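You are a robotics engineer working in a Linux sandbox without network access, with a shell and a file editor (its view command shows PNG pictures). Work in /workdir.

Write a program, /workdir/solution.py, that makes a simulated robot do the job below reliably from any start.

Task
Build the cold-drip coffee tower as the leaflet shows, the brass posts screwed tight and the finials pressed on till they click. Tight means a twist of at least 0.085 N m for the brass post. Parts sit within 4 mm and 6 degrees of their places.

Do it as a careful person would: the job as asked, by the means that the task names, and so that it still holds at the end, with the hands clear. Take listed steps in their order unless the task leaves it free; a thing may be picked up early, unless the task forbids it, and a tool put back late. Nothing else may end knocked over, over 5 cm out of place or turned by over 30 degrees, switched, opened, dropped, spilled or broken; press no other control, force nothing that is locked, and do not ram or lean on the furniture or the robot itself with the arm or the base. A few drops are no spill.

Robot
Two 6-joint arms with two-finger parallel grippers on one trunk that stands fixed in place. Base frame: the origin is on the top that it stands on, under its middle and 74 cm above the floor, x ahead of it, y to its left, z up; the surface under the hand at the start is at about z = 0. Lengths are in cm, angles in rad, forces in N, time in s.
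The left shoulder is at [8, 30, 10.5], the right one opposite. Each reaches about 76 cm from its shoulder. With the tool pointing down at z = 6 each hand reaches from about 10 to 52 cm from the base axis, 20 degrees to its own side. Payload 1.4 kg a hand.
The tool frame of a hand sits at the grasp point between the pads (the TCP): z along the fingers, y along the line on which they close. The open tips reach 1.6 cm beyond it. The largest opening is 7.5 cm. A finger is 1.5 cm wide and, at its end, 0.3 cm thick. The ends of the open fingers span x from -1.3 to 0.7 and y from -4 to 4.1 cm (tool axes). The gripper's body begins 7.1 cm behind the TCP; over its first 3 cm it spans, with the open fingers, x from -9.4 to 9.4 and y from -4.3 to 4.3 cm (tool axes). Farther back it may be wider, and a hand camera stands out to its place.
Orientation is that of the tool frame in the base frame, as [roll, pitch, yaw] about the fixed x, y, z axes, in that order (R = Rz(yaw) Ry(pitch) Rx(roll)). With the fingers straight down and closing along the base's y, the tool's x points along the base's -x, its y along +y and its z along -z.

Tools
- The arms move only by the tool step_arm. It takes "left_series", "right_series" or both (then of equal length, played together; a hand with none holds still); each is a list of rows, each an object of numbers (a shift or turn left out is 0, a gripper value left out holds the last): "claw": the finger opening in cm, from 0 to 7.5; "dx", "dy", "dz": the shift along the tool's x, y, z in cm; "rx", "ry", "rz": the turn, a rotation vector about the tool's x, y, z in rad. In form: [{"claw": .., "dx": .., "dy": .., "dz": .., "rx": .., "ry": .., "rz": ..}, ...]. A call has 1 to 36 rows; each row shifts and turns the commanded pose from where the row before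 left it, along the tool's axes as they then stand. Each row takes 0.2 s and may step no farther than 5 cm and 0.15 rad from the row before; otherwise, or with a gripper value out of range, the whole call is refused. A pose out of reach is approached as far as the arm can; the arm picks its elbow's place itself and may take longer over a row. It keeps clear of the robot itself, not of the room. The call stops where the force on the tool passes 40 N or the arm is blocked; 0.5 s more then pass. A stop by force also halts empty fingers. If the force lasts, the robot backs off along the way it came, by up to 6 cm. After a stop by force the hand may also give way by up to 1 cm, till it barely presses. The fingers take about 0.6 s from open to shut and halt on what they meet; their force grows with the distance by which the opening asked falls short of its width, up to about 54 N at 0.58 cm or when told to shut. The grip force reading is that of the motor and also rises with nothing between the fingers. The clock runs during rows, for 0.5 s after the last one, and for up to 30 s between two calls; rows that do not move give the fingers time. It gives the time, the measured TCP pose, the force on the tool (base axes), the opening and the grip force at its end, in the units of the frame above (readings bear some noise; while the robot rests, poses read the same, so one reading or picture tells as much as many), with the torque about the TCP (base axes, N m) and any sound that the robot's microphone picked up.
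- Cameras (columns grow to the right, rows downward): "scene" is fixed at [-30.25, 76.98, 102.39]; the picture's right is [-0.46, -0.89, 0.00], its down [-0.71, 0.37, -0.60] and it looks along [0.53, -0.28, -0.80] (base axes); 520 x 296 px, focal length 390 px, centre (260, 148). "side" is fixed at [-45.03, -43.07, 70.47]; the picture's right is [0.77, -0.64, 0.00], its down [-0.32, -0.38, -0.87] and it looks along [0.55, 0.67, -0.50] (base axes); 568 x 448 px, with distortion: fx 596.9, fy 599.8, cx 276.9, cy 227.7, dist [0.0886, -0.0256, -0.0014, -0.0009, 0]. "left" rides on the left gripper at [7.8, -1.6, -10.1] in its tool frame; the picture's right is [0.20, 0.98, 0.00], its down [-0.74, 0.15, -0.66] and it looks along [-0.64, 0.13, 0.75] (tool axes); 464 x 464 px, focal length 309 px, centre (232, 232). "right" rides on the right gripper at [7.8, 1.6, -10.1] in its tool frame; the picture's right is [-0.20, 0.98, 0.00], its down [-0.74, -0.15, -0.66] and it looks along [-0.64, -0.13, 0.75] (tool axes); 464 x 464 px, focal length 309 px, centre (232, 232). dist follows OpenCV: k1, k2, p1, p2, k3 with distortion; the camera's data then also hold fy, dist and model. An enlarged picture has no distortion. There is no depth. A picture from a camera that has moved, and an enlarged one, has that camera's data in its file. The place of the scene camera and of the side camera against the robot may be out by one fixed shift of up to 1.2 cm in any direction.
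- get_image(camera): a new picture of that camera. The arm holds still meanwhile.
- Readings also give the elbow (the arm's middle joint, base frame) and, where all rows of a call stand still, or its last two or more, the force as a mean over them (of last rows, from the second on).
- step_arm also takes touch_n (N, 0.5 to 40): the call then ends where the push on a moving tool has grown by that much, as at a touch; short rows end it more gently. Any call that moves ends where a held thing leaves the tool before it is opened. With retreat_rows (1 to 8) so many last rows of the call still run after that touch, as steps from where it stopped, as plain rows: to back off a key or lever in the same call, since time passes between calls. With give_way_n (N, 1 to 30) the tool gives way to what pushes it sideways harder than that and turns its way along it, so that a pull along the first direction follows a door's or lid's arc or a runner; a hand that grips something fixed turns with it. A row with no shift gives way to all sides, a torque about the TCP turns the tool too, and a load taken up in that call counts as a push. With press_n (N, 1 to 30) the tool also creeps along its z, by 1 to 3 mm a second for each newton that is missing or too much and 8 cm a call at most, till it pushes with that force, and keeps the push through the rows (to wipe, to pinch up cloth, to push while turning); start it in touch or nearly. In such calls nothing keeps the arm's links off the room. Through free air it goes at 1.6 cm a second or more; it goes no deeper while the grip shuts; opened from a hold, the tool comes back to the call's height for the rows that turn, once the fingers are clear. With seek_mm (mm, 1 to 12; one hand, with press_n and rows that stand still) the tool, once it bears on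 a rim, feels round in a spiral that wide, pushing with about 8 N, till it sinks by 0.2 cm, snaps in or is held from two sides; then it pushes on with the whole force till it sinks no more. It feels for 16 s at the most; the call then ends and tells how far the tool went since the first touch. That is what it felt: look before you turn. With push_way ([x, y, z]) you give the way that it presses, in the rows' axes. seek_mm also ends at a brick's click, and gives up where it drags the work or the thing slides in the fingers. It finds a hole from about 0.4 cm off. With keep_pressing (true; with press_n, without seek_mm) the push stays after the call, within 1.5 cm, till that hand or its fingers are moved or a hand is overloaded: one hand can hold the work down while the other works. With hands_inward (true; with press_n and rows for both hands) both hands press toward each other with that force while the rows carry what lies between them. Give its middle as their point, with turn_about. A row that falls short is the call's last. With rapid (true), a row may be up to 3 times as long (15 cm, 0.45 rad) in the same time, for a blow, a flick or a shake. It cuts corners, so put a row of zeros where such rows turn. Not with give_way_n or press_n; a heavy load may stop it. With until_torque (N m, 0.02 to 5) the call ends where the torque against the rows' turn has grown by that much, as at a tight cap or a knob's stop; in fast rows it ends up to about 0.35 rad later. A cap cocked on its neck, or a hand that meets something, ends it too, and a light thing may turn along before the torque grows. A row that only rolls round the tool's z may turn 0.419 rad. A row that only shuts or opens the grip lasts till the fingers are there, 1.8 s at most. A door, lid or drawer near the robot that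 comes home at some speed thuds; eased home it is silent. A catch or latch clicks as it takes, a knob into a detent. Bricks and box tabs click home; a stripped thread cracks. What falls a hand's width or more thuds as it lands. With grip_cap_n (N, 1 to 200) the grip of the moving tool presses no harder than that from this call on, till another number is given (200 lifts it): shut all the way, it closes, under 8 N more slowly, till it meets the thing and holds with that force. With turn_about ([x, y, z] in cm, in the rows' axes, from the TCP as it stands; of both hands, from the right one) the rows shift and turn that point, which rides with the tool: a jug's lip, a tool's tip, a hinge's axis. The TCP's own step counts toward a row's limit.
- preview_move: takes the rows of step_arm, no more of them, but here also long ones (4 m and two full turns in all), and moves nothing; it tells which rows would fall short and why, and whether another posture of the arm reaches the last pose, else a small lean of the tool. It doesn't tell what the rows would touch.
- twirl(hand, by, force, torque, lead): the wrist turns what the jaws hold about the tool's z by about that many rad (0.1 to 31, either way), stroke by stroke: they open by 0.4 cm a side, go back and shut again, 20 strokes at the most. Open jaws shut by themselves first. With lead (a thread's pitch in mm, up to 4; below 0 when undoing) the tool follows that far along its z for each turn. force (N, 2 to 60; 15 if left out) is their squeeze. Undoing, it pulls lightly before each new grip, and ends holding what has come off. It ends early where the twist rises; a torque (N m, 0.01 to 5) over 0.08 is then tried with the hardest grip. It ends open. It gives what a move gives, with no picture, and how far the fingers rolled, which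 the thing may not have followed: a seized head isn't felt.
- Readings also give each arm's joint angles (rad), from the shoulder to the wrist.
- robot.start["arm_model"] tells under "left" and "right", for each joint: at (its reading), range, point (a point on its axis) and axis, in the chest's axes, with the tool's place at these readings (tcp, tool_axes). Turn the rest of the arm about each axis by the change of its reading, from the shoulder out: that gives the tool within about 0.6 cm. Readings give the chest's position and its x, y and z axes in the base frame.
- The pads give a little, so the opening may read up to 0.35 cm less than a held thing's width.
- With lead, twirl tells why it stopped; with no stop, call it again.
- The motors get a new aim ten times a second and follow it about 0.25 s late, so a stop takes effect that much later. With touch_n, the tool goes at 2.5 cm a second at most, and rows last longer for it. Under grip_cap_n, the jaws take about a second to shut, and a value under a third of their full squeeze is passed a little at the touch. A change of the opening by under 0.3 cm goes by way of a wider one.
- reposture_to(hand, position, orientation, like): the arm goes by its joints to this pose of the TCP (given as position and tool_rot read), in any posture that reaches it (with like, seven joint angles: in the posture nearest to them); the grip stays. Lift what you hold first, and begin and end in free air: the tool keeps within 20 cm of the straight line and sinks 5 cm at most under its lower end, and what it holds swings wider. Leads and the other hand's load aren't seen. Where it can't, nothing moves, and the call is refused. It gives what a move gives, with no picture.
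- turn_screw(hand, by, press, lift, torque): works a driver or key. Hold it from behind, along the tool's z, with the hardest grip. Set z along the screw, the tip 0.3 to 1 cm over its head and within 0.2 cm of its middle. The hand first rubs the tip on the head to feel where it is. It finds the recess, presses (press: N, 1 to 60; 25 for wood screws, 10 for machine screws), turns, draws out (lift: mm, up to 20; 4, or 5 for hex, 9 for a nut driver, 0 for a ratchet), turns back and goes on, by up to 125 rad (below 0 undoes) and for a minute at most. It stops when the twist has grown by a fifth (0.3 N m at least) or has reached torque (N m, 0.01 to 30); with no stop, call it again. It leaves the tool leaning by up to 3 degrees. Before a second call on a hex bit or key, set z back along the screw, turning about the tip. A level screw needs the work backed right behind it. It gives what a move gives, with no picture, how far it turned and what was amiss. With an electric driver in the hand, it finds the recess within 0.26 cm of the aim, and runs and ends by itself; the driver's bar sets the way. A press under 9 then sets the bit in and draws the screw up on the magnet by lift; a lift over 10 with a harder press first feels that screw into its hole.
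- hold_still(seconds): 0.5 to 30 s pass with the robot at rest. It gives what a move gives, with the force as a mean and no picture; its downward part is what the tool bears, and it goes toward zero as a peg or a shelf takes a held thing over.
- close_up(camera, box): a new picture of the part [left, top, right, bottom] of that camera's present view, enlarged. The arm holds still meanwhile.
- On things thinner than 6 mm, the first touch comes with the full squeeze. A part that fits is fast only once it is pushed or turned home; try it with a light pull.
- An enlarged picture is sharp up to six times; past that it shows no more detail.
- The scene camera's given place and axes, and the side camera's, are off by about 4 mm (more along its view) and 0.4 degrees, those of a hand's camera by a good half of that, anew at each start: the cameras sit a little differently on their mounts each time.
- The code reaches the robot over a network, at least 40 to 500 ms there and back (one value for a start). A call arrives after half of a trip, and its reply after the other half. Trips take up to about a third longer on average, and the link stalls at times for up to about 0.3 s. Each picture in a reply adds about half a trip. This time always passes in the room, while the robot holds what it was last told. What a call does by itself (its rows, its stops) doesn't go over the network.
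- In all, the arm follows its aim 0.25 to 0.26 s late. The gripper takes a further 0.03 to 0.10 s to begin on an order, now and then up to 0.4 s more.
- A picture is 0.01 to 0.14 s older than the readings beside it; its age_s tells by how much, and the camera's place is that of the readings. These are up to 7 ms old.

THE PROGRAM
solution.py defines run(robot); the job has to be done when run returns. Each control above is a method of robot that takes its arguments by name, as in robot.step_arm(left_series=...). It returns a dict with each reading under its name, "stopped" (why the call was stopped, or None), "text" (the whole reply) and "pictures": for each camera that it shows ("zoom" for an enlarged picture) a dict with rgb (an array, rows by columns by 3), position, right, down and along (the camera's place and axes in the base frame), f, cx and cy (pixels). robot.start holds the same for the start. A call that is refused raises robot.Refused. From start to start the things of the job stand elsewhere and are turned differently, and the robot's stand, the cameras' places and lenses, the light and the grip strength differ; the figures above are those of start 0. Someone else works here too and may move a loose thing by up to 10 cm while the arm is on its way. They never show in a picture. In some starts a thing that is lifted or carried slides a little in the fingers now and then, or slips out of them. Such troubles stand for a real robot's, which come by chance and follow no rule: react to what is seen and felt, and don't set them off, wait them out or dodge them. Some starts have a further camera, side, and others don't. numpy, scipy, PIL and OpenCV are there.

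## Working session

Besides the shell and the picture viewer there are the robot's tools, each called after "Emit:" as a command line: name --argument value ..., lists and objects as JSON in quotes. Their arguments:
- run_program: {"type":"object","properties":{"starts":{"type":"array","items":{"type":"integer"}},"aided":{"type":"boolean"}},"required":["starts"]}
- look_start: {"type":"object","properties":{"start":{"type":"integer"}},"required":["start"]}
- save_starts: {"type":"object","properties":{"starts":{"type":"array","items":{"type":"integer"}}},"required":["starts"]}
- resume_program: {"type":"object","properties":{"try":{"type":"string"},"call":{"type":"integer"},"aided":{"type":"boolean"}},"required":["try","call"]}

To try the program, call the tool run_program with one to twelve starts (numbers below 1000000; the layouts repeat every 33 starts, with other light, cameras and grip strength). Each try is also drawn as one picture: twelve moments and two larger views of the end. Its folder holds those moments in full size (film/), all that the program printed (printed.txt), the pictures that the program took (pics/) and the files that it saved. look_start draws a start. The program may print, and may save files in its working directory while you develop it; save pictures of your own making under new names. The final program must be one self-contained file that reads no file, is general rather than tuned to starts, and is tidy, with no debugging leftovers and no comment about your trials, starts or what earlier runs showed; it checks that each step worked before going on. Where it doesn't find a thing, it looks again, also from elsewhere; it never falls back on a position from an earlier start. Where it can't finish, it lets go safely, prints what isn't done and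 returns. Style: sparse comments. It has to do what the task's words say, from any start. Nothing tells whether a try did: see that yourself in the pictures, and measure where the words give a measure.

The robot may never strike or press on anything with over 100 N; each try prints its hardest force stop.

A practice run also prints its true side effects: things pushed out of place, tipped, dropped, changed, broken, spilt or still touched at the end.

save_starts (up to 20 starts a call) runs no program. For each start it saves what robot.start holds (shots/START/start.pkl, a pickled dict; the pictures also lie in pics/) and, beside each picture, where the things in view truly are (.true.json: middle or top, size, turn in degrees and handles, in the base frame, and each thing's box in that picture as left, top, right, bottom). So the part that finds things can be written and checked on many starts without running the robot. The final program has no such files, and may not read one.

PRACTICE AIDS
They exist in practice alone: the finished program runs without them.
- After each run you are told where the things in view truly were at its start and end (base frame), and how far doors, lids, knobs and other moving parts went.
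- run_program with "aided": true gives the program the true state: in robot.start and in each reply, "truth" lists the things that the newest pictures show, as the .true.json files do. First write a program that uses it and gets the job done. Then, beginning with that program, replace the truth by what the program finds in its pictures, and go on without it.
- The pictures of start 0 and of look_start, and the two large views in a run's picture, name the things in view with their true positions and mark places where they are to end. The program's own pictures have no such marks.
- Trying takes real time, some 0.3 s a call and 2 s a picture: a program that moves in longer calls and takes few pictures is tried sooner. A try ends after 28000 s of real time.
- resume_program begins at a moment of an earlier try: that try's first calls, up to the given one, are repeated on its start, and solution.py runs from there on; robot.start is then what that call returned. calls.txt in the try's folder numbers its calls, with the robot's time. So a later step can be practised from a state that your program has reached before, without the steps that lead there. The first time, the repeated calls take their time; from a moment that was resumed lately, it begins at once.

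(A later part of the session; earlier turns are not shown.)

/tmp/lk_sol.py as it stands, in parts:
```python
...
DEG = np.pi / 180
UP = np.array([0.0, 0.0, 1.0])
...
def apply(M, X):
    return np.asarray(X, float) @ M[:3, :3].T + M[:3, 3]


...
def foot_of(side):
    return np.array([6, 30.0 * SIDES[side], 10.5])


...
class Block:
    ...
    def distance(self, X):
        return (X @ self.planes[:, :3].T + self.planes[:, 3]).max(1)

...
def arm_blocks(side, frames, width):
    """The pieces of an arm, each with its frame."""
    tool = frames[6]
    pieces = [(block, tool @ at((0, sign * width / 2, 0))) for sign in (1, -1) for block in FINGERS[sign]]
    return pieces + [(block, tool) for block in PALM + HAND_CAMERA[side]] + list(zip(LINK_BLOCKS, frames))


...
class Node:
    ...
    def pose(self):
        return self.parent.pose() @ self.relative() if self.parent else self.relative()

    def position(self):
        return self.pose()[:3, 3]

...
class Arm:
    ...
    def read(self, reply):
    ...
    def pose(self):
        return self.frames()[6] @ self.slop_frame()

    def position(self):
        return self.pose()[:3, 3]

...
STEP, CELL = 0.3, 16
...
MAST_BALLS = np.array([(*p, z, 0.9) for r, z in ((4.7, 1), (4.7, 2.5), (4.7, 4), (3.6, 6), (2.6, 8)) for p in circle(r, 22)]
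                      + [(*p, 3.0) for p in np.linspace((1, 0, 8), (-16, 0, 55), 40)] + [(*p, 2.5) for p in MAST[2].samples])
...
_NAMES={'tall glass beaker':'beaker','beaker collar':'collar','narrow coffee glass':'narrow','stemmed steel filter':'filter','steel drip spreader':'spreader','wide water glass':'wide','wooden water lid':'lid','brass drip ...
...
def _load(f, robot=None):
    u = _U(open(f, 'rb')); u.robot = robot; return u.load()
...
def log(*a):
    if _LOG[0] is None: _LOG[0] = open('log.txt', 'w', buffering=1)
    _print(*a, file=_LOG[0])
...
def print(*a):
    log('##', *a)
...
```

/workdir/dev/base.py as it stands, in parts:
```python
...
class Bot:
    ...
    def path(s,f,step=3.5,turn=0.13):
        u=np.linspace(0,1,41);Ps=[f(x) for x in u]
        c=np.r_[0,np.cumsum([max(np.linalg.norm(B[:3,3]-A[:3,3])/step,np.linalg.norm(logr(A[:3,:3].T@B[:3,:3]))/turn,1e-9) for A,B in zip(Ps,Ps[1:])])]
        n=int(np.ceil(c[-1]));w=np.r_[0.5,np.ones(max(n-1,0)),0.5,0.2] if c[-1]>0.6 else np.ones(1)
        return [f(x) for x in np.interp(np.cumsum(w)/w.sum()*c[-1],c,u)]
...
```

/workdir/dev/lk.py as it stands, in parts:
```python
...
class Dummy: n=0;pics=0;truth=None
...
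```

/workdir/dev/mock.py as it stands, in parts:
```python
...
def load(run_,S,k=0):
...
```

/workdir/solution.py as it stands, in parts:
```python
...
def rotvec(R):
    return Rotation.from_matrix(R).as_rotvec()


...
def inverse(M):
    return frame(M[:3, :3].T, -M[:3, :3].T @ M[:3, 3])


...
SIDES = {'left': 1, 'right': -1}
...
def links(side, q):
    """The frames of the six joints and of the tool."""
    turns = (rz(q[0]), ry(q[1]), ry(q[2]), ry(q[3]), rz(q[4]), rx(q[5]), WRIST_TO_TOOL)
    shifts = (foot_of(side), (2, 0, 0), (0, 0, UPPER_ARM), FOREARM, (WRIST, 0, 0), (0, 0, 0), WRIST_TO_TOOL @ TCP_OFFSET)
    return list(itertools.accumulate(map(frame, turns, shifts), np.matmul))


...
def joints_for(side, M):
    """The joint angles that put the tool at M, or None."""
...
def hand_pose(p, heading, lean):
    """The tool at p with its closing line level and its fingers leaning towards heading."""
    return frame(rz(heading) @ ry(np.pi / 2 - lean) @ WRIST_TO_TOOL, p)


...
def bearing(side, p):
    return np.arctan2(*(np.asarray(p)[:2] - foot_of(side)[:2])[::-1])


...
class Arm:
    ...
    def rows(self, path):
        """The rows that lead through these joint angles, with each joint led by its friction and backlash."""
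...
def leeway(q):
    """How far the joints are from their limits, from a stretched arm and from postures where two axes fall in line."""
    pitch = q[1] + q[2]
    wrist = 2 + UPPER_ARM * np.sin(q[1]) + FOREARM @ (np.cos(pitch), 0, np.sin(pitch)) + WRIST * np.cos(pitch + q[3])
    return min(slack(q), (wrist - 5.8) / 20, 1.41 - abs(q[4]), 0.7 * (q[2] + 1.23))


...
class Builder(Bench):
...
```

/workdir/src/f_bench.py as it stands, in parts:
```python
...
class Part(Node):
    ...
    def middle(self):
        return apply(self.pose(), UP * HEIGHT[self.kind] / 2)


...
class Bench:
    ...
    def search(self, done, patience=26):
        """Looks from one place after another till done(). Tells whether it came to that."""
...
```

```bash
cd /workdir && export OMP_NUM_THREADS=1 && cat dev/bias.py; cat dev/lk.py | head -30; ls data/029/36 | head; python - <<'E'
import json,glob
f=sorted(glob.glob('/workdir/shots/*/pics/*true.json'))[:1]
print(f); print(open(f[0]).read()[:900] if f else '')
E
```

```text
exec(open('/workdir/dev/lk.py').read())
import re,collections
R=collections.defaultdict(list)
for f in sorted(sum([glob.glob(f'/workdir/data/{r}/*/log.txt') for r in sys.argv[1].split(',')],[])):
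    lines=open(f).read().split('\n');done=True
    for i,l in enumerate(lines):
        if m:=re.match(r' > set_down St\((\w) (\w+) h(\S+) lean(\S+) .* at \[(.*)\]',l): kind=m[2];head=float(m[3]);lean=float(m[4]);done=float(m[5].split()[2])<1
        if l.startswith(' < line_up') and not done and (len(sys.argv)<3 or kind in sys.argv[2:]):
            done=True
            n=[int(x.split()[0]) for x in lines[i-3:i] if ' look ' in x]
            if not n: continue
            try: b,name,data=look_at(f[:-7]+'looks/%04d.pkl'%n[-1])
            except Exception as e: continue
            _study(b,name,data);part=b.holder().load
            t=_true(b,part)
            ref={'brass':None,'beaker':None,'deck':None}.get(kind,0)
            if not t or norm(part.middle()-t['centre'])>1: continue
            cands=[p for p in b.parts if p.state=='built' and p.kind==(RESTS_ON[kind][0] if kind in RESTS_ON else 'black' if b.built('black') else 'brass')]
            cands=sorted(cands,key=lambda p:norm(p.middle()-part.position()))[:3 if kind=='deck' else 1]
            es=[p.middle()-tt['centre'] for p in cands if (tt:=_true(b,p)) and norm(p.middle()-tt['centre'])<1]
            if not es: continue
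            e=rz(-head*DEG)@(part.middle()-t['centre']-np.mean(es,0));e[1]*=SIDES[b.holder().side]
            R[kind].append((*e,lean))
for k,v in R.items():
    v=np.array(v);print(k,len(v),'mean',v[:,:3].mean(0),'sd',v[:,:3].std(0),'max',np.abs(v[:,:3]).max(0),'lean %.0f'%v[:,3].mean())
"""offline access to the looks of a run"""
import sys,os,glob,pickle
_src=''.join(open(f).read() for f in sorted(glob.glob('/workdir/src/[a-z]_*.py')))+open('/workdir/dev/wrap.py').read().replace('#CFG#','CFG.update(views=False)')
open('/tmp/lk_sol.py','w').write(_src);exec(compile(_src,'/tmp/lk_sol.py','exec'))
_LOG[0]=open('/dev/null','w');print=_print
def _fill(b):
    for a in b.arms.values(): a.refused=getattr(a,'refused',[])
    b.daring=getattr(b,"daring",0);b.decoys=getattr(b,"decoys",[])
    for p in b.parts+[b.rack]:
        if not hasattr(p,"ray"):
            p.ray,p.handled=None,False;p.trusted=p.pose() if p.ever_seen else None
            if p.ever_seen and p.state!="held": b.known_free+=list(p.position()[:2]+circle(max(RADIUS[p.kind],4),8))
            if p is b.rack and p.ever_seen: p.state="loose"
class Dummy: n=0;pics=0;truth=None
def look_at(f):
    b,name,data,k,truth=_load(f,Dummy());d=os.path.dirname(os.path.dirname(f));n=int(os.path.basename(f)[:4])
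    if data['rgb'] is None: data['rgb']=cv2.imread(sorted((p for p in glob.glob(d+'/pics/*.png') if '/000_' not in p),key=lambda p:int(os.path.basename(p).split('_')[0]))[k-1])[:,:,::-1].copy()
    b.robot.truth=truth;_fill(b)
    return b,name,data
ck00.pkl
ck01.pkl
ck02.pkl
ck03.pkl
ck04.pkl
ck05.pkl
ck06.pkl
ck07.pkl
ck08.pkl
ck09.pkl
['/workdir/shots/0/pics/000_left.true.json']
{"time_s": 0.0, "things": [{"name": "tall glass beaker", "centre": [45.0, 17.7, 3.7], "size": [5.6, 5.6, 7.4], "yaw": -52.0, "tilt": 0, "foot_top_z": [0.0, 7.4], "box": [0, 97, 105, 223]}, {"name": "beaker collar", "centre": [9.2, 7.0, 0.9], "size": [5.6, 5.6, 1.7], "yaw": -1.0, "tilt": 0, "foot_top_z": [0.0, 1.7]}, {"name": "narrow coffee glass", "centre": [24.2, -3.6, 3.3], "size": [4.8, 4.8, 6.6], "yaw": 74.0, "tilt": 0, "foot_top_z": [0.0, 6.6]}, {"name": "stemmed steel filter", "centre": [36.9, -0.5, 1.9], "size": [4.0, 4.0, 3.7], "yaw": -89.0, "tilt": 0, "foot_top_z": [0.0, 3.7]}, {"name": "steel drip spreader", "centre": [26.6, 19.1, 0.9], "size": [4.8, 4.8, 1.7], "yaw": -132.0, "tilt": 0, "foot_top_z": [0.0, 1.7]}, {"name": "wide water glass", "centre": [34.6, 8.7, 3.6], "size": [5.8, 5.8, 7.2], "yaw": -28.0, "tilt": 0, "foot_top_z": [0.0, 7.2]}, {"name": "wooden water lid", "cen
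```

```bash
cd /workdir && export OMP_NUM_THREADS=1 && cat > dev/stack.py <<'E'
exec(open('/workdir/dev/lk.py').read())
import re,collections
R=collections.defaultdict(list)
for d in sorted(sum([glob.glob(f'/workdir/data/{r}/*/') for r in sys.argv[1].split(',')],[])):
    txt=open(d+'log.txt').read()
    marks=[(int(m[1]),int(m[2])) for m in re.finditer(r'^STEP (\d+) \w+ call (\d+)',txt,re.M)]
    files=sorted(glob.glob(d+'looks/*.pkl')); seen={}; out=[]
    marks.append((19,9999))
    last={}
    for (k,n0),(_,n1) in zip(marks,marks[1:]):
        for f in [f for f in files if n0<=int(os.path.basename(f)[:4])<n1][-3:]:
            try: b,name,data,_,truth=_load(f,Dummy())
            except Exception as e: continue
            o=b.base.position()[:2]
            for t in truth or []:
                kind=_NAMES.get(t['name']);c=np.array(t['centre'])
                if not kind or norm(c[:2]-o)>7 or c[2]<4: continue
                if kind in('brass','black','finial'):
                    if norm(c[:2]-o)<4.5: continue
                    key=kind+'%d'%(round(np.arctan2(*(c[:2]-o)[::-1])/(120*DEG))%3)
                elif norm(c[:2]-o)>1: continue
                else: key=kind+('2' if kind=='deck' and c[2]>16 else '')
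                last[key]=c[:2]
        if all('brass%d'%i in last for i in range(3)):
            ax=np.mean([last['brass%d'%i] for i in range(3)],0)
            for key,c in last.items():
                if key[:-1] in('brass','black','finial'): c=c-last['brass'+key[-1]]+ax
                R[key,k].append(10*(c-ax))
for key in ['beaker','collar','deck','narrow','filter','spreader','black0','black1','black2','deck2','finial0','finial1','finial2','wide','valve','lid']:
    print('%-8s'%key,' '.join('%d:%+.1f,%+.1f'%(k,*np.mean(R[key,k],0)) for k in range(19) if len(R[key,k])>4 and k in(3,4,5,6,7,8,11,12,13,15,16,18)), 'sd',np.std(R[key,18],0), 'max %.1f'%norm(R[key,18],axis=1).max())
E
python dev/stack.py 029,027
```

```text
numpy/_core/_methods.py:222: RuntimeWarning: Degrees of freedom <= 0 for slice
  ret = _var(a, axis=axis, dtype=dtype, out=out, ddof=ddof,
numpy/_core/_methods.py:180: RuntimeWarning: invalid value encountered in divide
  arrmean = um.true_divide(arrmean, div, out=arrmean,
numpy/_core/_methods.py:214: RuntimeWarning: invalid value encountered in scalar divide
  ret = ret.dtype.type(ret / rcount)
Traceback (most recent call last):
  File "/workdir/dev/stack.py", line 30, in <module>
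    print('%-8s'%key,' '.join('%d:%+.1f,%+.1f'%(k,*np.mean(R[key,k],0)) for k in range(19) if len(R[key,k])>4 and k in(3,4,5,6,7,8,11,12,13,15,16,18)), 'sd',np.std(R[key,18],0), 'max %.1f'%norm(R[key,18],axis=1).max())
                                                                                                                                                                                             ~~~~^^^^^^^^^^^^^^^^^^
numpy.exceptions.AxisError: axis 1 is out of bounds for array of dimension 1
```

```bash
cd /workdir && export OMP_NUM_THREADS=1 && sed -i "s/if all('brass%d'%i in last for i in range(3)):/if sum('brass%d'%i in last for i in range(3))>0 and k>=2:/; s/ax=np.mean(\[last\['brass%d'%i\] for i in range(3)\],0)/bl=lambda i:5.5*np.array([np.cos(i*120*DEG),np.sin(i*120*DEG)]);ax=np.mean([last['brass%d'%i]-bl(i) for i in range(3) if 'brass%d'%i in last],0)/; s/c=c-last\['brass'+key\[-1\]\]+ax/c=c-bl(int(key[-1]))/" dev/stack.py && sed -i "s/, 'sd',np.std(R\[key,18\],0), 'max %.1f'%norm(R\[key,18\],axis=1).max())/, *(['sd',np.std(R[key,18],0), 'max %.1f'%norm(R[key,18],axis=1).max()] if R[key,18] else []))/; s/except Exception as e: continue/except Exception as e: print(repr(e)[:80]);continue/" dev/stack.py && python dev/stack.py 029,027 2>&1 | sort | uniq -c | sort -k2 | head -30
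```

```text
      1 beaker   3:-1.1,+0.5 4:-1.1,+0.6 5:-1.1,+0.6 6:-1.1,+0.6 7:-1.1,+0.6 8:-1.1,+0.6 11:-1.1,+0.6 12:-1.1,+0.6 13:-1.2,+0.6 15:-1.2,+0.7 16:-1.2,+0.7 18:-1.2,+0.7 sd [2.66 3.49] max 21.4
      1 black0   11:-1.2,-0.9 12:-1.3,-0.9 13:-1.5,-0.9 15:-1.0,-0.9 16:-1.0,-0.9 18:-0.8,-0.9 sd [5.87 4.56] max 35.9
      1 black1   11:+1.2,+1.1 12:+1.1,+1.1 13:+1.2,+1.2 15:+1.4,+1.2 16:+1.6,+1.2 18:+1.7,+1.2 sd [6.13 4.5 ] max 37.5
      1 black2   11:-1.9,+2.1 12:-1.8,+2.4 13:-1.8,+2.3 15:-1.8,+2.3 16:-1.7,+2.4 18:-1.7,+2.3 sd [ 7.92 10.27] max 63.6
      1 collar   4:-0.6,+0.8 5:-0.7,+0.7 6:-0.7,+0.7 7:-0.7,+0.7 8:-0.7,+0.7 11:-0.7,+0.7 12:-0.7,+0.7 13:-0.8,+0.7 15:-0.8,+0.7 16:-0.8,+0.7 18:-0.8,+0.7 sd [2.52 3.54] max 20.8
      1 deck     5:-1.8,+0.4 6:-1.2,+0.7 7:-1.3,+0.6 8:-1.3,+0.7 11:-1.2,+0.6 12:-1.1,+0.6 13:-1.2,+0.7 15:-1.2,+0.7 16:-1.2,+0.7 18:-1.2,+0.7 sd [2.61 3.52] max 21.4
      1 deck2    5:-2.6,+0.3 6:-2.6,+0.3 7:-2.6,+0.3 8:-2.6,+0.3 11:-2.6,+0.3 12:-1.9,+0.5 13:-0.8,+0.4 15:-0.3,+0.6 16:-0.2,+0.6 18:+0.3,+0.7 sd [2.53 3.49] max 20.2
      1 filter   7:-2.1,+0.5 8:-2.1,+0.5 11:-2.1,+0.5 12:-2.1,+0.5 13:-2.1,+0.6 15:-2.1,+0.6 16:-2.1,+0.6 18:-2.1,+0.6 sd [2.85 3.63] max 22.0
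      1 finial0  13:-0.3,+0.2 15:-0.1,+0.2 16:-0.1,+0.3 18:+0.3,+0.3 sd [0.46 0.39] max 1.3
      1 finial1  15:+2.0,+1.6 16:+2.4,+1.8 18:+2.4,+1.8 sd [7.46 5.45] max 37.5
      1 finial2  15:+0.5,+0.4 16:-0.0,-0.0 18:+0.1,-0.4 sd [0.37 0.82] max 1.7
      1 lid      18:+0.2,+0.4 sd [2.97 3.42] max 20.6
      1 narrow   6:-1.5,+0.7 7:-1.6,+0.7 8:-1.9,+0.6 11:-1.8,+0.6 12:-1.7,+0.6 13:-1.8,+0.6 15:-1.7,+0.6 16:-1.7,+0.6 18:-1.7,+0.6 sd [2.82 3.54] max 22.0
      1 spreader 8:-1.9,+0.7 11:-1.5,+0.4 12:-1.5,+0.4 13:-1.6,+0.4 15:-1.6,+0.4 16:-1.6,+0.4 18:-1.5,+0.4 sd [2.69 3.64] max 21.4
      1 valve    18:+0.1,+0.5 sd [2.73 3.15] max 19.2
      1 wide     16:-0.6,+0.4 18:-0.1,+0.4 sd [2.7  3.39] max 20.0
```

```bash
cd /workdir && export OMP_NUM_THREADS=1 && cat > dev/stack.py <<'E'
exec(open('/workdir/dev/lk.py').read())
import re,collections
R=collections.defaultdict(list)
bl=lambda i:5.5*np.array([np.cos(i*120*DEG),np.sin(i*120*DEG)])
for d in sorted(sum([glob.glob(f'/workdir/data/{r}/*/') for r in sys.argv[1].split(',')],[])):
    txt=open(d+'log.txt').read()
    marks=[(int(m[1]),int(m[2])) for m in re.finditer(r'^STEP (\d+) \w+ call (\d+)',txt,re.M)]+[(19,9999)]
    files=sorted(glob.glob(d+'looks/*.pkl'));ax=None
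    for (k,n0),(_,n1) in zip(marks,marks[1:]):
        last={}
        for f in [f for f in files if n0<=int(os.path.basename(f)[:4])<n1]:
            b,name,data,_,truth=_load(f,Dummy())
            o=b.base.position()[:2]
            for t in truth or []:
                kind=_NAMES.get(t['name']);c=np.array(t['centre'])
                if not kind or norm(c[:2]-o)>7 or c[2]<4: continue
                Z={'brass':[8.3],'beaker':[4.9],'collar':[8.8],'deck':[12.1,21.9],'narrow':[14.3],'filter':[14.9],'spreader':[17.8],'black':[18.1],'finial':[23.6],'wide':[24.4],'valve':[25.8],'lid':[28.2]}[kind]
                if min(abs(c[2]-z) for z in Z)>0.11: continue
                if kind in('brass','black','finial'):
                    i=round(np.arctan2(*(c[:2]-o)[::-1])/(120*DEG))%3;key=kind+'%d'%i;c[:2]-=bl(i)
                else: key=kind+('2' if kind=='deck' and c[2]>16 else '')
                last[key]=c[:2]
        br=[v for key,v in last.items() if key.startswith('brass')]
        if br and (ax is None or k<3 or norm(np.mean(br,0)-ax)>0.2): ax=np.mean(br,0)
        for key,c in last.items():
            if ax is not None and norm(c-ax)<0.6: R[key,k].append(10*(c-ax))
for key in ['brass0','beaker','collar','deck','narrow','filter','spreader','black0','black1','black2','deck2','finial0','finial1','finial2','wide','valve','lid']:
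    ks=[k for k in range(19) if len(R[key,k])>4]
    print('%-8s'%key,' '.join('%d:%+.1f,%+.1f'%(k,*np.mean(R[key,k],0)) for k in ks if k in(3,4,5,6,7,8,11,12,13,15,16,18)), *(['sd',np.std(R[key,ks[-1]],0), 'max %.1f'%norm(R[key,ks[-1]],axis=1).max()] if ks else []))
E
python dev/stack.py 029,027 2>&1 | tail -20
```

```text
brass0   3:+0.0,-0.0 4:+0.0,-0.0 5:+0.0,-0.0 6:+0.0,-0.0 7:+0.0,-0.0 8:+0.0,-0.0 11:+0.0,-0.0 12:+0.0,-0.0 13:+0.0,-0.0 15:+0.0,-0.0 16:+0.0,-0.0 18:+0.1,-0.0 sd [0.33 0.29] max 1.1
beaker   4:-0.6,-0.1 5:-0.6,-0.1 6:-0.6,-0.1 7:-0.6,-0.1 8:-0.6,-0.1 11:-0.6,-0.1 12:-0.6,-0.1 13:-0.6,-0.2 15:-0.6,-0.1 16:-0.6,-0.2 18:-0.6,-0.2 sd [0.61 0.59] max 1.8
collar   5:-0.2,-0.0 6:-0.2,-0.0 7:-0.2,-0.0 8:-0.2,-0.0 11:-0.2,-0.0 12:-0.2,-0.0 13:-0.2,-0.1 15:-0.2,-0.1 16:-0.2,-0.1 18:-0.2,-0.1 sd [0.64 0.91] max 2.2
deck     6:-0.7,+0.0 7:-0.7,-0.1 8:-0.7,-0.0 11:-0.7,-0.1 12:-0.6,-0.1 13:-0.6,-0.1 15:-0.6,-0.0 16:-0.6,-0.1 18:-0.6,-0.1 sd [0.5  0.81] max 2.2
narrow   7:-1.0,-0.0 8:-1.3,-0.1 11:-1.2,-0.1 12:-1.2,-0.1 13:-1.2,-0.1 15:-1.1,-0.1 16:-1.1,-0.1 18:-1.1,-0.1 sd [0.94 0.85] max 2.8
filter   8:-1.6,-0.2 11:-1.6,-0.2 12:-1.5,-0.2 13:-1.5,-0.2 15:-1.5,-0.2 16:-1.5,-0.2 18:-1.5,-0.2 sd [1.22 1.21] max 3.8
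spreader 11:-1.0,-0.3 12:-1.0,-0.3 13:-1.0,-0.3 15:-1.0,-0.3 16:-1.0,-0.3 18:-1.0,-0.3 sd [1.07 1.1 ] max 3.3
black0   11:-0.0,+0.1 12:-0.1,+0.1 13:-0.2,+0.1 15:+0.2,+0.1 16:+0.3,+0.1 18:+0.5,+0.1 sd [0.51 0.48] max 1.8
black1   11:+0.1,+0.4 12:-0.2,+0.1 13:-0.0,+0.2 15:+0.1,+0.2 16:+0.4,+0.2 18:+0.5,+0.2 sd [0.73 0.58] max 2.0
black2   11:+0.1,+0.2 12:-0.2,+0.3 13:-0.1,+0.1 15:-0.1,+0.1 16:+0.0,+0.2 18:+0.0,+0.1 sd [0.53 0.68] max 2.7
deck2    13:-0.2,-0.4 15:+0.3,-0.2 16:+0.4,-0.2 18:+0.9,-0.1 sd [0.68 0.6 ] max 2.3
finial0  15:+0.4,+0.3 16:+0.3,+0.5 18:+0.3,+0.4 sd [0.48 0.42] max 1.3
finial1  15:+0.2,+0.6 16:+0.5,+0.3 18:+0.5,+0.4 sd [0.54 0.52] max 2.0
finial2  16:+0.0,-0.1 18:+0.2,-0.3 sd [0.6  0.71] max 2.0
wide     18:+0.5,-0.3 sd [0.83 0.91] max 2.4
valve    18:+0.7,-0.1 sd [0.85 0.87] max 2.5
lid      18:+0.8,-0.3 sd [0.91 0.98] max 2.8
```

```bash
cd /workdir && export OMP_NUM_THREADS=1 && cat > dev/axis.py <<'E'
exec(open('/workdir/dev/lk.py').read())
import re,collections
R=collections.defaultdict(list)
bl=lambda i:5.5*np.array([np.cos(i*120*DEG),np.sin(i*120*DEG)])
for d in sorted(sum([glob.glob(f'/workdir/data/{r}/*/') for r in sys.argv[1].split(',')],[])):
    txt=open(d+'log.txt').read()
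    marks=[(int(m[1]),int(m[2])) for m in re.finditer(r'^STEP (\d+) \w+ call (\d+)',txt,re.M)]+[(19,9999)]
    files=sorted(glob.glob(d+'looks/*.pkl'));ax=None
    for (k,n0),(_,n1) in zip(marks,marks[1:]):
        last={}
        for f in [f for f in files if n0<=int(os.path.basename(f)[:4])<n1]:
            b,name,data,_,truth=_load(f,Dummy())
            o=b.base.position()[:2]
            for t in truth or []:
                kind=_NAMES.get(t['name']);c=np.array(t['centre'])
                if not kind or norm(c[:2]-o)>7 or c[2]<4: continue
                Z={'brass':[8.3],'beaker':[4.9],'collar':[8.8],'deck':[12.1,21.9],'narrow':[14.3],'filter':[14.9],'spreader':[17.8],'black':[18.1],'finial':[23.6],'wide':[24.4],'valve':[25.8],'lid':[28.2]}[kind]
                if min(abs(c[2]-z) for z in Z)>0.11: continue
                if kind in('brass','black','finial'):
                    i=round(np.arctan2(*(c[:2]-o)[::-1])/(120*DEG))%3;key=kind+'%d'%i;c[:2]-=bl(i)
                else: key=kind+('2' if kind=='deck' and c[2]>16 else '')
                last[key]=c[:2]
        br=[v for key,v in last.items() if key.startswith('brass')]
        if br and (ax is None or k<3 or norm(np.mean(br,0)-ax)>0.2): ax=np.mean(br,0)
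        if not os.path.exists(d+'ck%02d.pkl'%(k+1)): continue
        b,steps,n=_load(d+'ck%02d.pkl'%(k+1),Dummy())
        for p in b.parts:
            key=p.kind+('2' if p.kind=='deck' and p.position()[2]>16 else '')
            if p.state=='built' and key in last and norm(last[key]-ax)<.6:
                R[key,k].append(np.r_[10*(last[key]-ax),10*(p.middle()-apply(b.base.pose(),UP*p.middle()[2]))[:2],10*(p.middle()-b.base.position())[:2]])
for key,k in [('deck',5),('deck',6),('narrow',6),('narrow',7),('filter',7),('spreader',8),('deck2',12),('deck2',15),('deck2',16),('wide',16),('wide',17),('valve',17),('lid',18)]:
    v=np.array(R[key,k])
    if len(v)>3: print(key,k,len(v),'true',v[:,:2].mean(0),v[:,:2].std(0),'est',v[:,2:4].mean(0),v[:,2:4].std(0),'err sd',(v[:,2:4]-v[:,:2]).std(0),'plumb',v[:,4:].mean(0),'err sd',(v[:,4:]-v[:,:2]).std(0))
E
python dev/axis.py 029,027 2>&1 | tail -20; python dev/bias.py 029,027 lid wide spreader deck collar 2>&1 | tail
```

```text
deck 6 23 true [-0.7   0.01] [0.55 0.71] est [-0.07  0.2 ] [0.4  0.39] err sd [0.43 0.56] plumb [-0.39 -0.02] err sd [0.39 0.6 ]
narrow 7 23 true [-1.   -0.03] [1.05 0.88] est [-0.19  0.35] [0.73 0.67] err sd [0.54 0.52] plumb [-0.57  0.11] err sd [0.46 0.5 ]
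deck2 15 22 true [ 0.32 -0.17] [0.67 0.56] est [0.87 0.18] [0.5  0.46] err sd [0.56 0.57] plumb [ 0.36 -0.15] err sd [0.52 0.59]
deck2 16 22 true [ 0.41 -0.17] [0.64 0.56] est [0.89 0.21] [0.46 0.43] err sd [0.61 0.59] plumb [ 0.39 -0.11] err sd [0.53 0.6 ]
wide 17 22 true [ 0.23 -0.17] [0.93 0.91] est [0.92 0.18] [0.6  0.62] err sd [0.63 0.67] plumb [ 0.37 -0.18] err sd [0.57 0.69]
lid 18 22 true [ 0.82 -0.31] [0.91 0.98] est [1.03 0.14] [0.65 0.74] err sd [0.69 0.74] plumb [ 0.4  -0.28] err sd [0.62 0.78]
collar 24 mean [-0.06 -0.01  0.01] sd [0.05 0.04 0.04] max [0.16 0.1  0.1 ] lean 22
deck 47 mean [ 0.02 -0.   -0.01] sd [0.04 0.04 0.04] max [0.12 0.08 0.1 ] lean 30
spreader 24 mean [-0.03  0.   -0.08] sd [0.05 0.03 0.04] max [0.13 0.06 0.15] lean 26
wide 23 mean [ 0.05  0.   -0.08] sd [0.06 0.05 0.05] max [0.19 0.08 0.18] lean 39
lid 23 mean [-0.06  0.01 -0.  ] sd [0.03 0.04 0.02] max [0.13 0.11 0.04] lean 45
```

```bash
cd /workdir && grep -h -B2 -i "out of reach" runs/029*/log.txt runs/027*/log.txt runs/026*/log.txt runs/028*/log.txt | grep -v "^--" | grep -i "step" | grep -i "out of reach" | cut -c1-330 | head -30; head -3 runs/031_start100/calls.txt | cut -c1-300; grep -n -i "reach" runs/031_start100/calls.txt | cut -c1-200 | head
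```

```text
   590 t1020 step l n5   [13.65, 37.91, 3.83] F [2.0, -0.2, 3.4] Tz 0.0 w 4.26 0.1  left hand out of reach, approached as far as the arm can: row 2 (row 2: the arm would meet the robot's body; short by 0.5 cm and 0.0 rad)
   213 t515 step r n15   [36.29, -11.15, 24.64] F [3.2, 2.6, 1.0] Tz 0.05 w 5.45 21.4  right hand out of reach, approached as far as the arm can: row 14 (row 14: joint 4 at its end (1 is at the shoulder); short by 0.4 cm and 0.017 rad)
   517 t948 step l n5   [10.29, 42.55, 4.13] F [-0.1, 1.6, 0.8] Tz -0.08 w 4.24 0.1  left hand out of reach, approached as far as the arm can: row 2 (row 2: the arm would meet the robot's body; short by 0.9 cm and 0.0 rad)
   518 t949 step l n6   [10.24, 42.65, 4.2] F [-0.3, -1.7, -2.6] Tz -0.03 w 4.24 0.1  left hand out of reach, approached as far as the arm can: row 1 (row 1: the arm would meet the robot's body; short by 0.7 cm and 0.0 rad)
   523 t960 step l n5   [9.86, 43.04, 4.97] F [-0.3, 0.8, 1.0] Tz 0.03 w 4.24 0.0  left hand out of reach, approached as far as the arm can: row 1 (row 1: the arm would meet the robot's body; short by 0.5 cm and 0.0 rad)
   550 t1007 step l n5   [10.67, 42.84, 3.29] F [0.5, 0.0, 1.3] Tz -0.03 w 4.19 0.2  left hand out of reach, approached as far as the arm can: row 3 (row 3: the arm would meet the robot's body; short by 0.6 cm and 0.0 rad)
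   556 t1015 step l n5   [10.56, 42.61, 4.52] F [0.6, 1.5, 1.3] Tz -0.01 w 4.19 0.1  left hand out of reach, approached as far as the arm can: row 2 (row 2: the arm would meet the robot's body; short by 1.2 cm and 0.0 rad)
   563 t1030 step l n2   [10.2, 42.79, 2.81] F [0.0, 0.0, 1.3] Tz -0.04 w 4.19 0.1  left hand out of reach, approached as far as the arm can: row 1 (row 1: the arm would meet the robot's body; short by 0.3 cm and 0.017 rad)
   338 t796 step l n8   [2.26, 16.75, 7.01] F [1.8, -0.2, 1.8] Tz 0.02 w 3.46 0.0  left hand out of reach, approached as far as the arm can: row 6 (row 6: the arm would meet the robot's body; short by 0.5 cm and 0.0 rad)
   535 t1156 step l n1 claw 3.2  [33.33, 21.99, 25.16] F [0.5, 0.3, -0.5] Tz -0.01 w 3.17 0.0  left hand out of reach, approached as far as the arm can: row 1 (row 1: the arm can't take that pose from this posture; short by 0.0 cm and 0.07 rad)
   659 t1119 step l n8   [7.03, 10.93, 9.23] F [0.2, 0.1, 1.8] Tz 0.03 w 7.51 0.0  left hand out of reach, approached as far as the arm can: row 3 (row 3: the arm would meet the robot's body; short by 1.4 cm and 0.0 rad)
   599 t1085 step l n5   [13.35, 37.88, 4.05] F [2.5, 0.5, 2.2] Tz 0.03 w 4.13 0.1  left hand out of reach, approached as far as the arm can: row 2 (row 2: the arm would meet the robot's body; short by 0.7 cm and 0.0 rad)
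   605 t1095 step l n5   [13.55, 38.01, 3.36] F [0.2, 0.8, 2.6] Tz -0.03 w 4.18 0.2  left hand out of reach, approached as far as the arm can: row 3 (row 3: the arm would meet the robot's body; short by 0.5 cm and 0.0 rad)
   343 t822 step r n8   [14.29, -33.63, 7.78] F [-0.3, 0.0, 1.3] Tz 0.07 w 3.46 0.0  right hand out of reach, approached as far as the arm can: row 5 (row 5: the arm would meet the robot's body; short by 0.5 cm and 0.0 rad)
   347 t831 step r n8   [14.18, -33.7, 7.99] F [0.5, 0.4, 0.4] Tz -0.05 w 3.46 0.1  right hand out of reach, approached as far as the arm can: row 5 (row 5: the arm would meet the robot's body; short by 0.5 cm and 0.0 rad)
   351 t840 step r n8   [14.14, -33.78, 8.27] F [0.4, 0.2, 1.7] Tz -0.01 w 3.46 0.1  right hand out of reach, approached as far as the arm can: row 5 (row 5: the arm would meet the robot's body; short by 0.7 cm and 0.0 rad)
   357 t850 step r n5   [14.18, -33.75, 5.92] F [-0.7, -0.2, 1.1] Tz 0.03 w 3.46 0.2  right hand out of reach, approached as far as the arm can: row 2 (row 2: the arm would meet the robot's body; short by 0.7 cm and 0.0 rad)
   358 t852 step r n6   [14.2, -33.76, 5.91] F [-0.3, -1.0, 1.3] Tz 0.02 w 3.46 0.0  right hand out of reach, approached as far as the arm can: row 1 (row 1: the arm would meet the robot's body; short by 1.0 cm and 0.0 rad)
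   363 t862 step r n5   [14.3, -33.8, 5.39] F [0.4, -0.8, 1.2] Tz 0.04 w 3.46 0.1  right hand out of reach, approached as far as the arm can: row 2 (row 2: the arm would meet the robot's body; short by 0.5 cm and 0.0 rad)
   364 t864 step r n7   [14.34, -33.85, 5.36] F [0.6, 0.3, -2.8] Tz 0.04 w 3.46 0.0  right hand out of reach, approached as far as the arm can: row 1 (row 1: the arm would meet the robot's body; short by 0.6 cm and 0.0 rad)
   630 t1089 step l n5   [7.02, 10.75, 3.42] F [-0.7, -0.7, 1.7] Tz 0.04 w 7.51 0.0  left hand out of reach, approached as far as the arm can: row 2 (row 2: the arm would meet the robot's body; short by 0.9 cm and 0.0 rad)
   634 t1094 step l n8   [6.83, 10.89, 8.87] F [0.6, -0.9, 2.1] Tz -0.02 w 7.51 0.1  left hand out of reach, approached as far as the arm can: row 3 (row 3: the arm would meet the robot's body; short by 1.2 cm and 0.0 rad)
   640 t1100 step l n4   [6.98, 10.67, 3.46] F [-1.2, -1.1, 1.4] Tz 0.0 w 7.51 0.0  left hand out of reach, approached as far as the arm can: row 1 (row 1: the arm would meet the robot's body; short by 0.6 cm and 0.017 rad)
   646 t1107 step l n5   [6.95, 10.76, 3.1] F [0.2, 0.6, 2.9] Tz 0.05 w 7.51 0.0  left hand out of reach, approached as far as the arm can: row 2 (row 2: the arm would meet the robot's body; short by 0.4 cm and 0.0 rad)
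   650 t1112 step l n8   [7.12, 10.81, 10.55] F [-1.0, 0.8, 1.9] Tz 0.04 w 7.51 0.1  left hand out of reach, approached as far as the arm can: row 1 (row 1: the arm would meet the robot's body; short by 0.3 cm and 0.0 rad)
   656 t1118 step l n5   [7.0, 10.73, 4.03] F [0.4, 1.1, 0.8] Tz -0.01 w 7.51 0.0  left hand out of reach, approached as far as the arm can: row 2 (row 2: the arm would meet the robot's body; short by 1.0 cm and 0.0 rad)
   660 t1123 step l n8   [6.99, 10.94, 8.57] F [-0.3, -0.7, 1.6] Tz 0.02 w 7.51 0.1  left hand out of reach, approached as far as the arm can: row 3 (row 3: the arm would meet the robot's body; short by 0.8 cm and 0.0 rad)
   661 t1124 step l n4   [6.97, 10.82, 8.61] F [0.6, -1.5, 1.2] Tz 0.0 w 7.51 0.1  left hand out of reach, approached as far as the arm can: row 1 (row 1: the arm would meet the robot's body; short by 0.4 cm and 0.0 rad)
   664 t1126 step l n8   [7.12, 11.03, 10.24] F [-0.1, -0.8, 2.4] Tz -0.01 w 7.51 0.1  left hand out of reach, approached as far as the arm can: row 2 (row 2: the arm would meet the robot's body; short by 0.8 cm and 0.017 rad)
   670 t1132 step l n5   [6.97, 10.86, 3.19] F [-1.2, -0.8, 2.6] Tz 0.08 w 7.51 0.0  left hand out of reach, approached as far as the arm can: row 2 (row 2: the arm would meet the robot's body; short by 0.7 cm and 0.0 rad)
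1 1.4 s step_arm
2 2.8 s step_arm
3 2.8 s close_up
```

```bash
cd /workdir && export OMP_NUM_THREADS=1 && cat > dev/probe_self.py <<'E'

import pickle, re
def run(robot):
    b = Builder(robot); rng = np.random.default_rng(1); out = []
    for side in SIDES:
        arm = b.arms[side]; start = arm.reading; n = 0
        while n < (520 if side == 'left' else 160):
            a = rng.uniform(-2.3, 2.3); lean = rng.uniform(-32, 56) * DEG; z = rng.choice([rng.uniform(1.5, 9), rng.uniform(8, 22)], p=[.7, .3])
            turn = rng.uniform(-2.3, 2.3)
            mast = n % 4 == 3
            if mast:
                m = rng.uniform(-0.6, 1.9) * SIDES[side]; d = np.array([np.cos(m), np.sin(m), 0]); rs = np.linspace(22, 6, 30)
                pts = [d * r + UP * z for r in rs]; h = bearing(side, pts[15]) + turn
            else:
                d = np.array([np.cos(a), np.sin(a), 0]); rs = np.linspace(22, 6, 30)
                pts = [arm.foot * [1, 1, 0] + d * r + UP * z for r in rs]; h = a + turn
            qs = [joints_for(side, hand_pose(p, h, lean)) for p in pts]
            ok = [q is not None and leeway(q) > 0.02 for q in qs]
            k = ok.index(False) if False in ok else 30
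            if k < 8: continue
            qs = qs[:k]
            lead = list(np.linspace(arm.q, qs[0], 7)[1:-1])
            path = lead + qs; rows = []; A = start
            for q in path:
                B = links(side, q)[6]; D = inverse(A) @ B; A = B
                rows.append(dict(zip(('dx', 'dy', 'dz', 'rx', 'ry', 'rz'), map(float, np.r_[D[:3, 3], rotvec(D[:3, :3])]))))
            w = float(rng.choice([7.5, 3.5])); rows[0]['claw'] = w
            try: text = robot.preview_move(**{side + '_series': rows})['text']
            except robot.Refused as e: text = 'REFUSED ' + str(e)
            out.append(dict(side=side, path=np.array(path), text=text, w=w, mast=mast)); n += 1
    pickle.dump(out, open('self.pkl', 'wb'))
    print(len(out))
E
cat src/[a-h]_*.py dev/probe_self.py > solution.py
```

```text
(no output)
```

Emit:
run_program --starts '[0]' --aided true

```text
start 0: the program ran to its end; ended at 167 s after 680 calls; force stops 0; side effects: none; picture: runs/032_start0/film.png
truly, at the start (base frame, cm): tall glass beaker middle [45.0, 17.7, 3.7], turned -52.0 degrees; beaker collar middle [9.2, 7.0, 0.9], turned -1.0 degrees; narrow coffee glass middle [24.2, -3.6, 3.3], turned 74.0 degrees; stemmed steel filter middle [36.9, -0.5, 1.9], turned -89.0 degrees; steel drip spreader middle [26.6, 19.1, 0.9], turned -132.0 degrees; wide water glass middle [34.6, 8.7, 3.6], turned -28.0 degrees; wooden water lid middle [20.7, 29.1, 0.9], turned 51.0 degrees; brass drip valve middle [13.1, 60.9, 5.8], turned -75.0 degrees; round deck middle [36.1, 60.1, 1.9], turned -111.0 degrees; round deck middle [42.1, 76.0, 1.9], turned -111.0 degrees; black post middle [14.9, 43.3, 6.3], turned -75.0 degrees; black post middle [13.5, 48.6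, 6.3], turned -75.0 degrees; black post middle [12.1, 53.9, 6.3], turned -75.0 degrees; brass post middle [20.3, 44.8, 6.7], turned -75.0 degrees; brass finial middle [35.5, 25.3, 1.1], turned -102.0 degrees; brass post middle [18.9, 50.1, 6.7], turned -75.0 degrees
truly, at the end (base frame, cm): tall glass beaker middle [45.0, 17.7, 3.7], turned -52.0 degrees; beaker collar middle [9.2, 7.0, 0.9], turned -1.0 degrees; narrow coffee glass middle [24.2, -3.6, 3.3], turned 74.0 degrees; stemmed steel filter middle [36.9, -0.5, 1.9], turned -89.0 degrees; steel drip spreader middle [26.6, 19.1, 0.9], turned -132.0 degrees; wide water glass middle [34.6, 8.7, 3.6], turned -28.0 degrees; wooden water lid middle [20.7, 29.1, 0.9], turned 51.0 degrees; brass drip valve middle [13.1, 60.9, 5.8], turned -75.0 degrees; round deck middle [36.1, 60.1, 1.9], turned -111.0 degrees; round deck middle [42.1, 76.0, 1.9], turned -111.0 degrees; black post middle [14.9, 43.3, 6.3], turned -75.0 degrees; black post middle [13.5, 48.6, 6.3], turned -75.0 degrees; black post middle [12.1, 53.9, 6.3], turned -75.0 degrees; brass post middle [20.3, 44.8, 6.7], turned -75.0 degrees; brass finial middle [35.5, 25.3, 1.1], turned -102.0 degrees; brass post middle [18.9, 50.1, 6.7], turned -75.0 degrees
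680
```

```bash
cd /workdir && cp final_031.py solution.py && export OMP_NUM_THREADS=1 && python - <<'E'
import pickle,collections,re
D=pickle.load(open('runs/032_start0/self.pkl','rb'))
for d in D[:8]: print(len(d['path']),d['w'],d['text'][:600].replace('\n',' | '));print()
print(collections.Counter(re.sub(r'[\d.]+','#',m) for d in D for m in re.findall(r'row \d+: ([^;]*)',d['text'])[:1]).most_common(8))
E
```

```text
19 7.5 left hand would fall short: row 13, 14, 15, 16, 17, 18, 19 (row 13: the arm would meet the robot's body; short by 0.8 cm and 0.0 rad; no clear posture reaches the last pose from here; it does with the tool turned by [-0.105, 0.419, -0.297] rad about the base axes)

34 3.5 left hand would fall short: row 25, 26, 27, 28, 29, 30, 31, 32, 33, 34 (row 25: the arm would meet the robot's body; short by 0.8 cm and 0.0 rad; no clear posture reaches the last pose from here)

35 3.5 left hand would fall short: row 20, 21, 22, 23, 24, 25, 26, 27, 28, 29, 30, 31, 32, 33, 34, 35 (row 20: the arm would meet the robot's body; short by 0.6 cm and 0.0 rad; no clear posture reaches the last pose from here)

35 7.5 left hand would fall short: row 23, 24, 25, 26, 27, 28, 29, 30, 31, 32, 33, 34, 35 (row 23: the arm would meet the robot's body; short by 0.7 cm and 0.0 rad; no clear posture reaches the last pose from here)

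19 3.5 left hand would fall short: row 9, 10, 11, 12, 13, 14, 15, 16, 17, 18, 19 (row 9: the arm would meet the robot's body; short by 0.4 cm and 0.0 rad; no clear posture reaches the last pose from here; it does with the tool turned by [-0.017, 0.227, 0.122] rad about the base axes)

28 3.5 left hand would fall short: row 22, 23, 24, 25, 26, 27, 28 (row 22: the arm would meet the robot's body; short by 0.6 cm and 0.0 rad; no clear posture reaches the last pose from here)

25 3.5 left hand would fall short: row 23, 24, 25 (row 23: the arm would meet the robot's body; short by 0.5 cm and 0.0 rad; no clear posture reaches the last pose from here; it does with the tool turned by [-0.279, -0.384, 0.244] rad about the base axes)

35 7.5 left hand would fall short: row 10, 11, 12, 13, 14, 15, 16, 17, 18, 19, 20, 21, 22, 23, 24, 25, 26, 27, 28, 29, 30, 31, 32, 33, 34, 35 (row 10: the arm would meet the robot's body; short by 0.8 cm and 0.0 rad; no clear posture reaches the last pose from here)

[("the arm would meet the robot's body", 587)]
```

```bash
cd /workdir && export OMP_NUM_THREADS=1 && cat > dev/selffit.py <<'E'
exec(open('/workdir/dev/lk.py').read())
import re
D=pickle.load(open('/workdir/runs/032_start0/self.pkl','rb'))
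B=[];OK=[]
for d in D:
    m=re.search(r"row (\d+): the arm would meet the robot's body; short by ([\d.]+)",d['text'])
    if not m:
        OK+=[(d['side'],q,d['w']) for q in d['path'][5::3]];continue
    k=int(m[1])-1
    if k<8: continue
    u=k-float(m[2])/0.552
    q=np.array([np.interp(u,range(len(d['path'])),a) for a in d['path'].T])
    B.append((d['side'],q,d['w'],d['mast']));OK+=[(d['side'],q,d['w']) for q in d['path'][5:int(u):3]]
def mine(side,q,w):
    fr=links(side,q);pieces=arm_blocks(side,fr,w);hand=pieces[:-4]
    foot=foot_of(side)-np.outer(range(-2,10,2),UP);up=apply(fr[1],np.outer(range(4,28,3),UP))
    f=[b.distance((foot-M[:3,3])@M[:3,:3]).min()-5 for b,M in hand]
    u=[b.distance((up-M[:3,3])@M[:3,:3]).min()-5 for b,M in hand]
    m=[(b.distance((MAST_BALLS[:,:3]-M[:3,3])@M[:3,:3])-MAST_BALLS[:,3]).min() for b,M in hand+pieces[-3:]]
    return np.array(f),np.array(u),np.array(m)
if __name__=='__main__':
    import collections
    R=collections.defaultdict(list)
    for side,q,w,mast in B:
        f,u,m=mine(side,q,w);v=[f.min(),u.min(),m.min()];k=int(np.argmin(v))
        R['foot up mast'.split()[k],int(np.argmin((f,u,m)[k])),w].append(min(v))
    for k in sorted(R): print(k,len(R[k]),np.percentile(R[k],[0,10,50,90,100]))
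E
python dev/selffit.py
```

```text
('foot', 0, 3.5) 4 [0.25 0.29 0.59 1.46 1.75]
('foot', 0, 7.5) 4 [0.68 0.78 1.91 3.18 3.36]
('foot', 1, 3.5) 6 [-1.06 -0.95 -0.75  0.31  1.16]
('foot', 1, 7.5) 9 [-2.3  -1.79 -0.67  0.22  2.08]
('foot', 2, 3.5) 1 [-0.34 -0.34 -0.34 -0.34 -0.34]
('foot', 2, 7.5) 4 [-0.33 -0.28 -0.11 -0.01  0.02]
('foot', 3, 3.5) 8 [-0.54  0.05  0.92  2.27  3.76]
('foot', 3, 7.5) 13 [-1.71 -0.94 -0.14  0.63  2.14]
('foot', 4, 3.5) 22 [-1.12 -0.64  1.09  2.44  3.17]
('foot', 4, 7.5) 14 [-1.42 -1.18  0.18  0.92  0.93]
('foot', 6, 3.5) 17 [-2.65 -1.25 -0.3   0.64  1.52]
('foot', 6, 7.5) 11 [-2.2  -1.79 -1.25 -0.21  0.23]
('foot', 7, 3.5) 6 [-0.75 -0.69 -0.01  1.14  1.53]
('foot', 7, 7.5) 2 [-0.01 -0.01  0.01  0.03  0.03]
('mast', 0, 7.5) 2 [-1.09 -0.98 -0.55 -0.13 -0.02]
('mast', 1, 3.5) 7 [-1.88 -1.75 -1.26  2.61  3.02]
('mast', 1, 7.5) 3 [-1.6  -1.45 -0.83  0.33  0.62]
('mast', 2, 3.5) 1 [0.05 0.05 0.05 0.05 0.05]
('mast', 2, 7.5) 1 [-0.85 -0.85 -0.85 -0.85 -0.85]
('mast', 3, 3.5) 1 [-1.25 -1.25 -1.25 -1.25 -1.25]
('mast', 3, 7.5) 18 [-1.96 -1.64 -1.19 -0.14  0.15]
('mast', 4, 3.5) 16 [-1.6  -1.28  0.41  0.98  1.38]
('mast', 4, 7.5) 4 [-1.73 -1.69 -1.38 -1.1  -1.06]
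('mast', 6, 3.5) 12 [-2.44 -1.97 -1.28 -0.72 -0.52]
('mast', 6, 7.5) 7 [-2.4  -2.28 -1.96 -0.9  -0.89]
('mast', 9, 3.5) 1 [0.93 0.93 0.93 0.93 0.93]
('mast', 10, 3.5) 10 [-3.08 -2.76 -2.08 -0.44  1.02]
('mast', 10, 7.5) 11 [-3.04 -2.61 -2.13 -1.72 -1.61]
('up', 1, 3.5) 27 [1.02 1.59 2.39 3.02 3.32]
('up', 1, 7.5) 42 [-1.45 -0.51  0.58  1.48  2.23]
('up', 2, 7.5) 1 [-0.5 -0.5 -0.5 -0.5 -0.5]
('up', 3, 3.5) 33 [0.21 0.55 2.34 3.3  3.78]
('up', 3, 7.5) 35 [-1.32 -0.57  0.61  1.28  2.32]
('up', 4, 3.5) 6 [-1.25 -0.6   0.36  2.07  3.13]
('up', 4, 7.5) 5 [-0.71 -0.54  0.06  1.37  2.15]
('up', 6, 3.5) 38 [-2.47 -2.25 -1.42 -0.22  0.77]
('up', 6, 7.5) 38 [-2.63 -2.37 -1.5  -0.63  0.3 ]
('up', 7, 3.5) 3 [0.38 0.48 0.85 1.48 1.64]
('up', 7, 7.5) 1 [0.38 0.38 0.38 0.38 0.38]
```

```bash
cd /workdir && export OMP_NUM_THREADS=1 && cat > /tmp/t1.py <<'E'
__name__='x'
exec(open('/workdir/dev/selffit.py').read())
REAL=[]
for d in sorted(glob.glob('/workdir/runs/02[6-9]_*')):
    f=sorted(glob.glob(d+'/ck*.pkl'))
    if not f: continue
    b,_,_=_load(f[-1],Dummy())
    ws=[float(m) for m in re.findall(r" w ([\d.]+) .*would meet",open(d+'/log.txt').read())]
    for a in b.arms.values():
        for q,w in zip(getattr(a,'refused',[]),ws):
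            f,u,m=mine(a.side,q,7.5);f2,u2,m2=mine(a.side,q,w);REAL.append((a.side,q,w))
            print(d[-11:],w,'open f%.1f(%d) u%.1f(%d) m%.1f(%d)'%(f.min(),f.argmin(),u.min(),u.argmin(),m.min(),m.argmin()),'| actual f%.1f u%.1f m%.1f'%(f2.min(),u2.min(),m2.min()),q)
pickle.dump(REAL,open('/workdir/data/real_refused.pkl','wb'))
E
python /tmp/t1.py
```

```text
027_start25 7.51 open f-0.5(6) u0.1(6) m3.6(2) | actual f-0.5 u0.1 m3.6 [-1.72 -0.86  1.    0.75  0.31 -0.3 ]
027_start34 4.13 open f0.5(4) u0.4(4) m8.0(9) | actual f0.5 u0.4 m8.0 [ 0.9  -0.53  0.97  1.11  0.13 -0.73]
027_start34 4.18 open f2.4(4) u2.6(4) m12.2(9) | actual f2.4 u2.6 m12.2 [ 1.01 -0.34  0.92  1.09  0.   -0.52]
029_start34 4.26 open f0.4(4) u0.2(4) m10.5(9) | actual f0.4 u0.2 m10.5 [ 1.   -0.44  0.94  1.11  0.05 -0.75]
029_start46 4.24 open f0.7(4) u1.1(4) m3.5(8) | actual f0.7 u1.1 m3.5 [ 1.01 -0.85  1.1   0.94  0.33 -0.59]
029_start46 4.24 open f0.7(4) u1.1(4) m3.5(8) | actual f0.7 u1.1 m3.5 [ 1.02 -0.86  1.1   0.94  0.33 -0.59]
029_start46 4.24 open f0.8(3) u0.4(3) m7.6(8) | actual f2.4 u2.0 m7.6 [ 1.53 -0.54  0.94  1.2  -0.46  1.65]
029_start46 4.19 open f-0.4(1) u0.3(1) m7.3(9) | actual f1.1 u0.7 m7.3 [ 0.76 -0.51  1.02  1.13  0.62 -1.67]
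029_start46 4.19 open f-1.0(1) u-0.3(1) m6.7(9) | actual f0.5 u0.5 m6.7 [ 0.89 -0.61  0.99  1.12  0.51 -1.4 ]
029_start46 4.19 open f0.8(6) u1.3(6) m7.7(9) | actual f0.8 u1.3 m7.7 [ 1.19 -0.62  1.05  0.89  0.16 -0.46]
029_start48 3.46 open f-0.1(6) u0.5(6) m3.3(3) | actual f-0.1 u0.5 m3.3 [-1.99 -0.8   0.97  1.02  0.23 -0.44]
```

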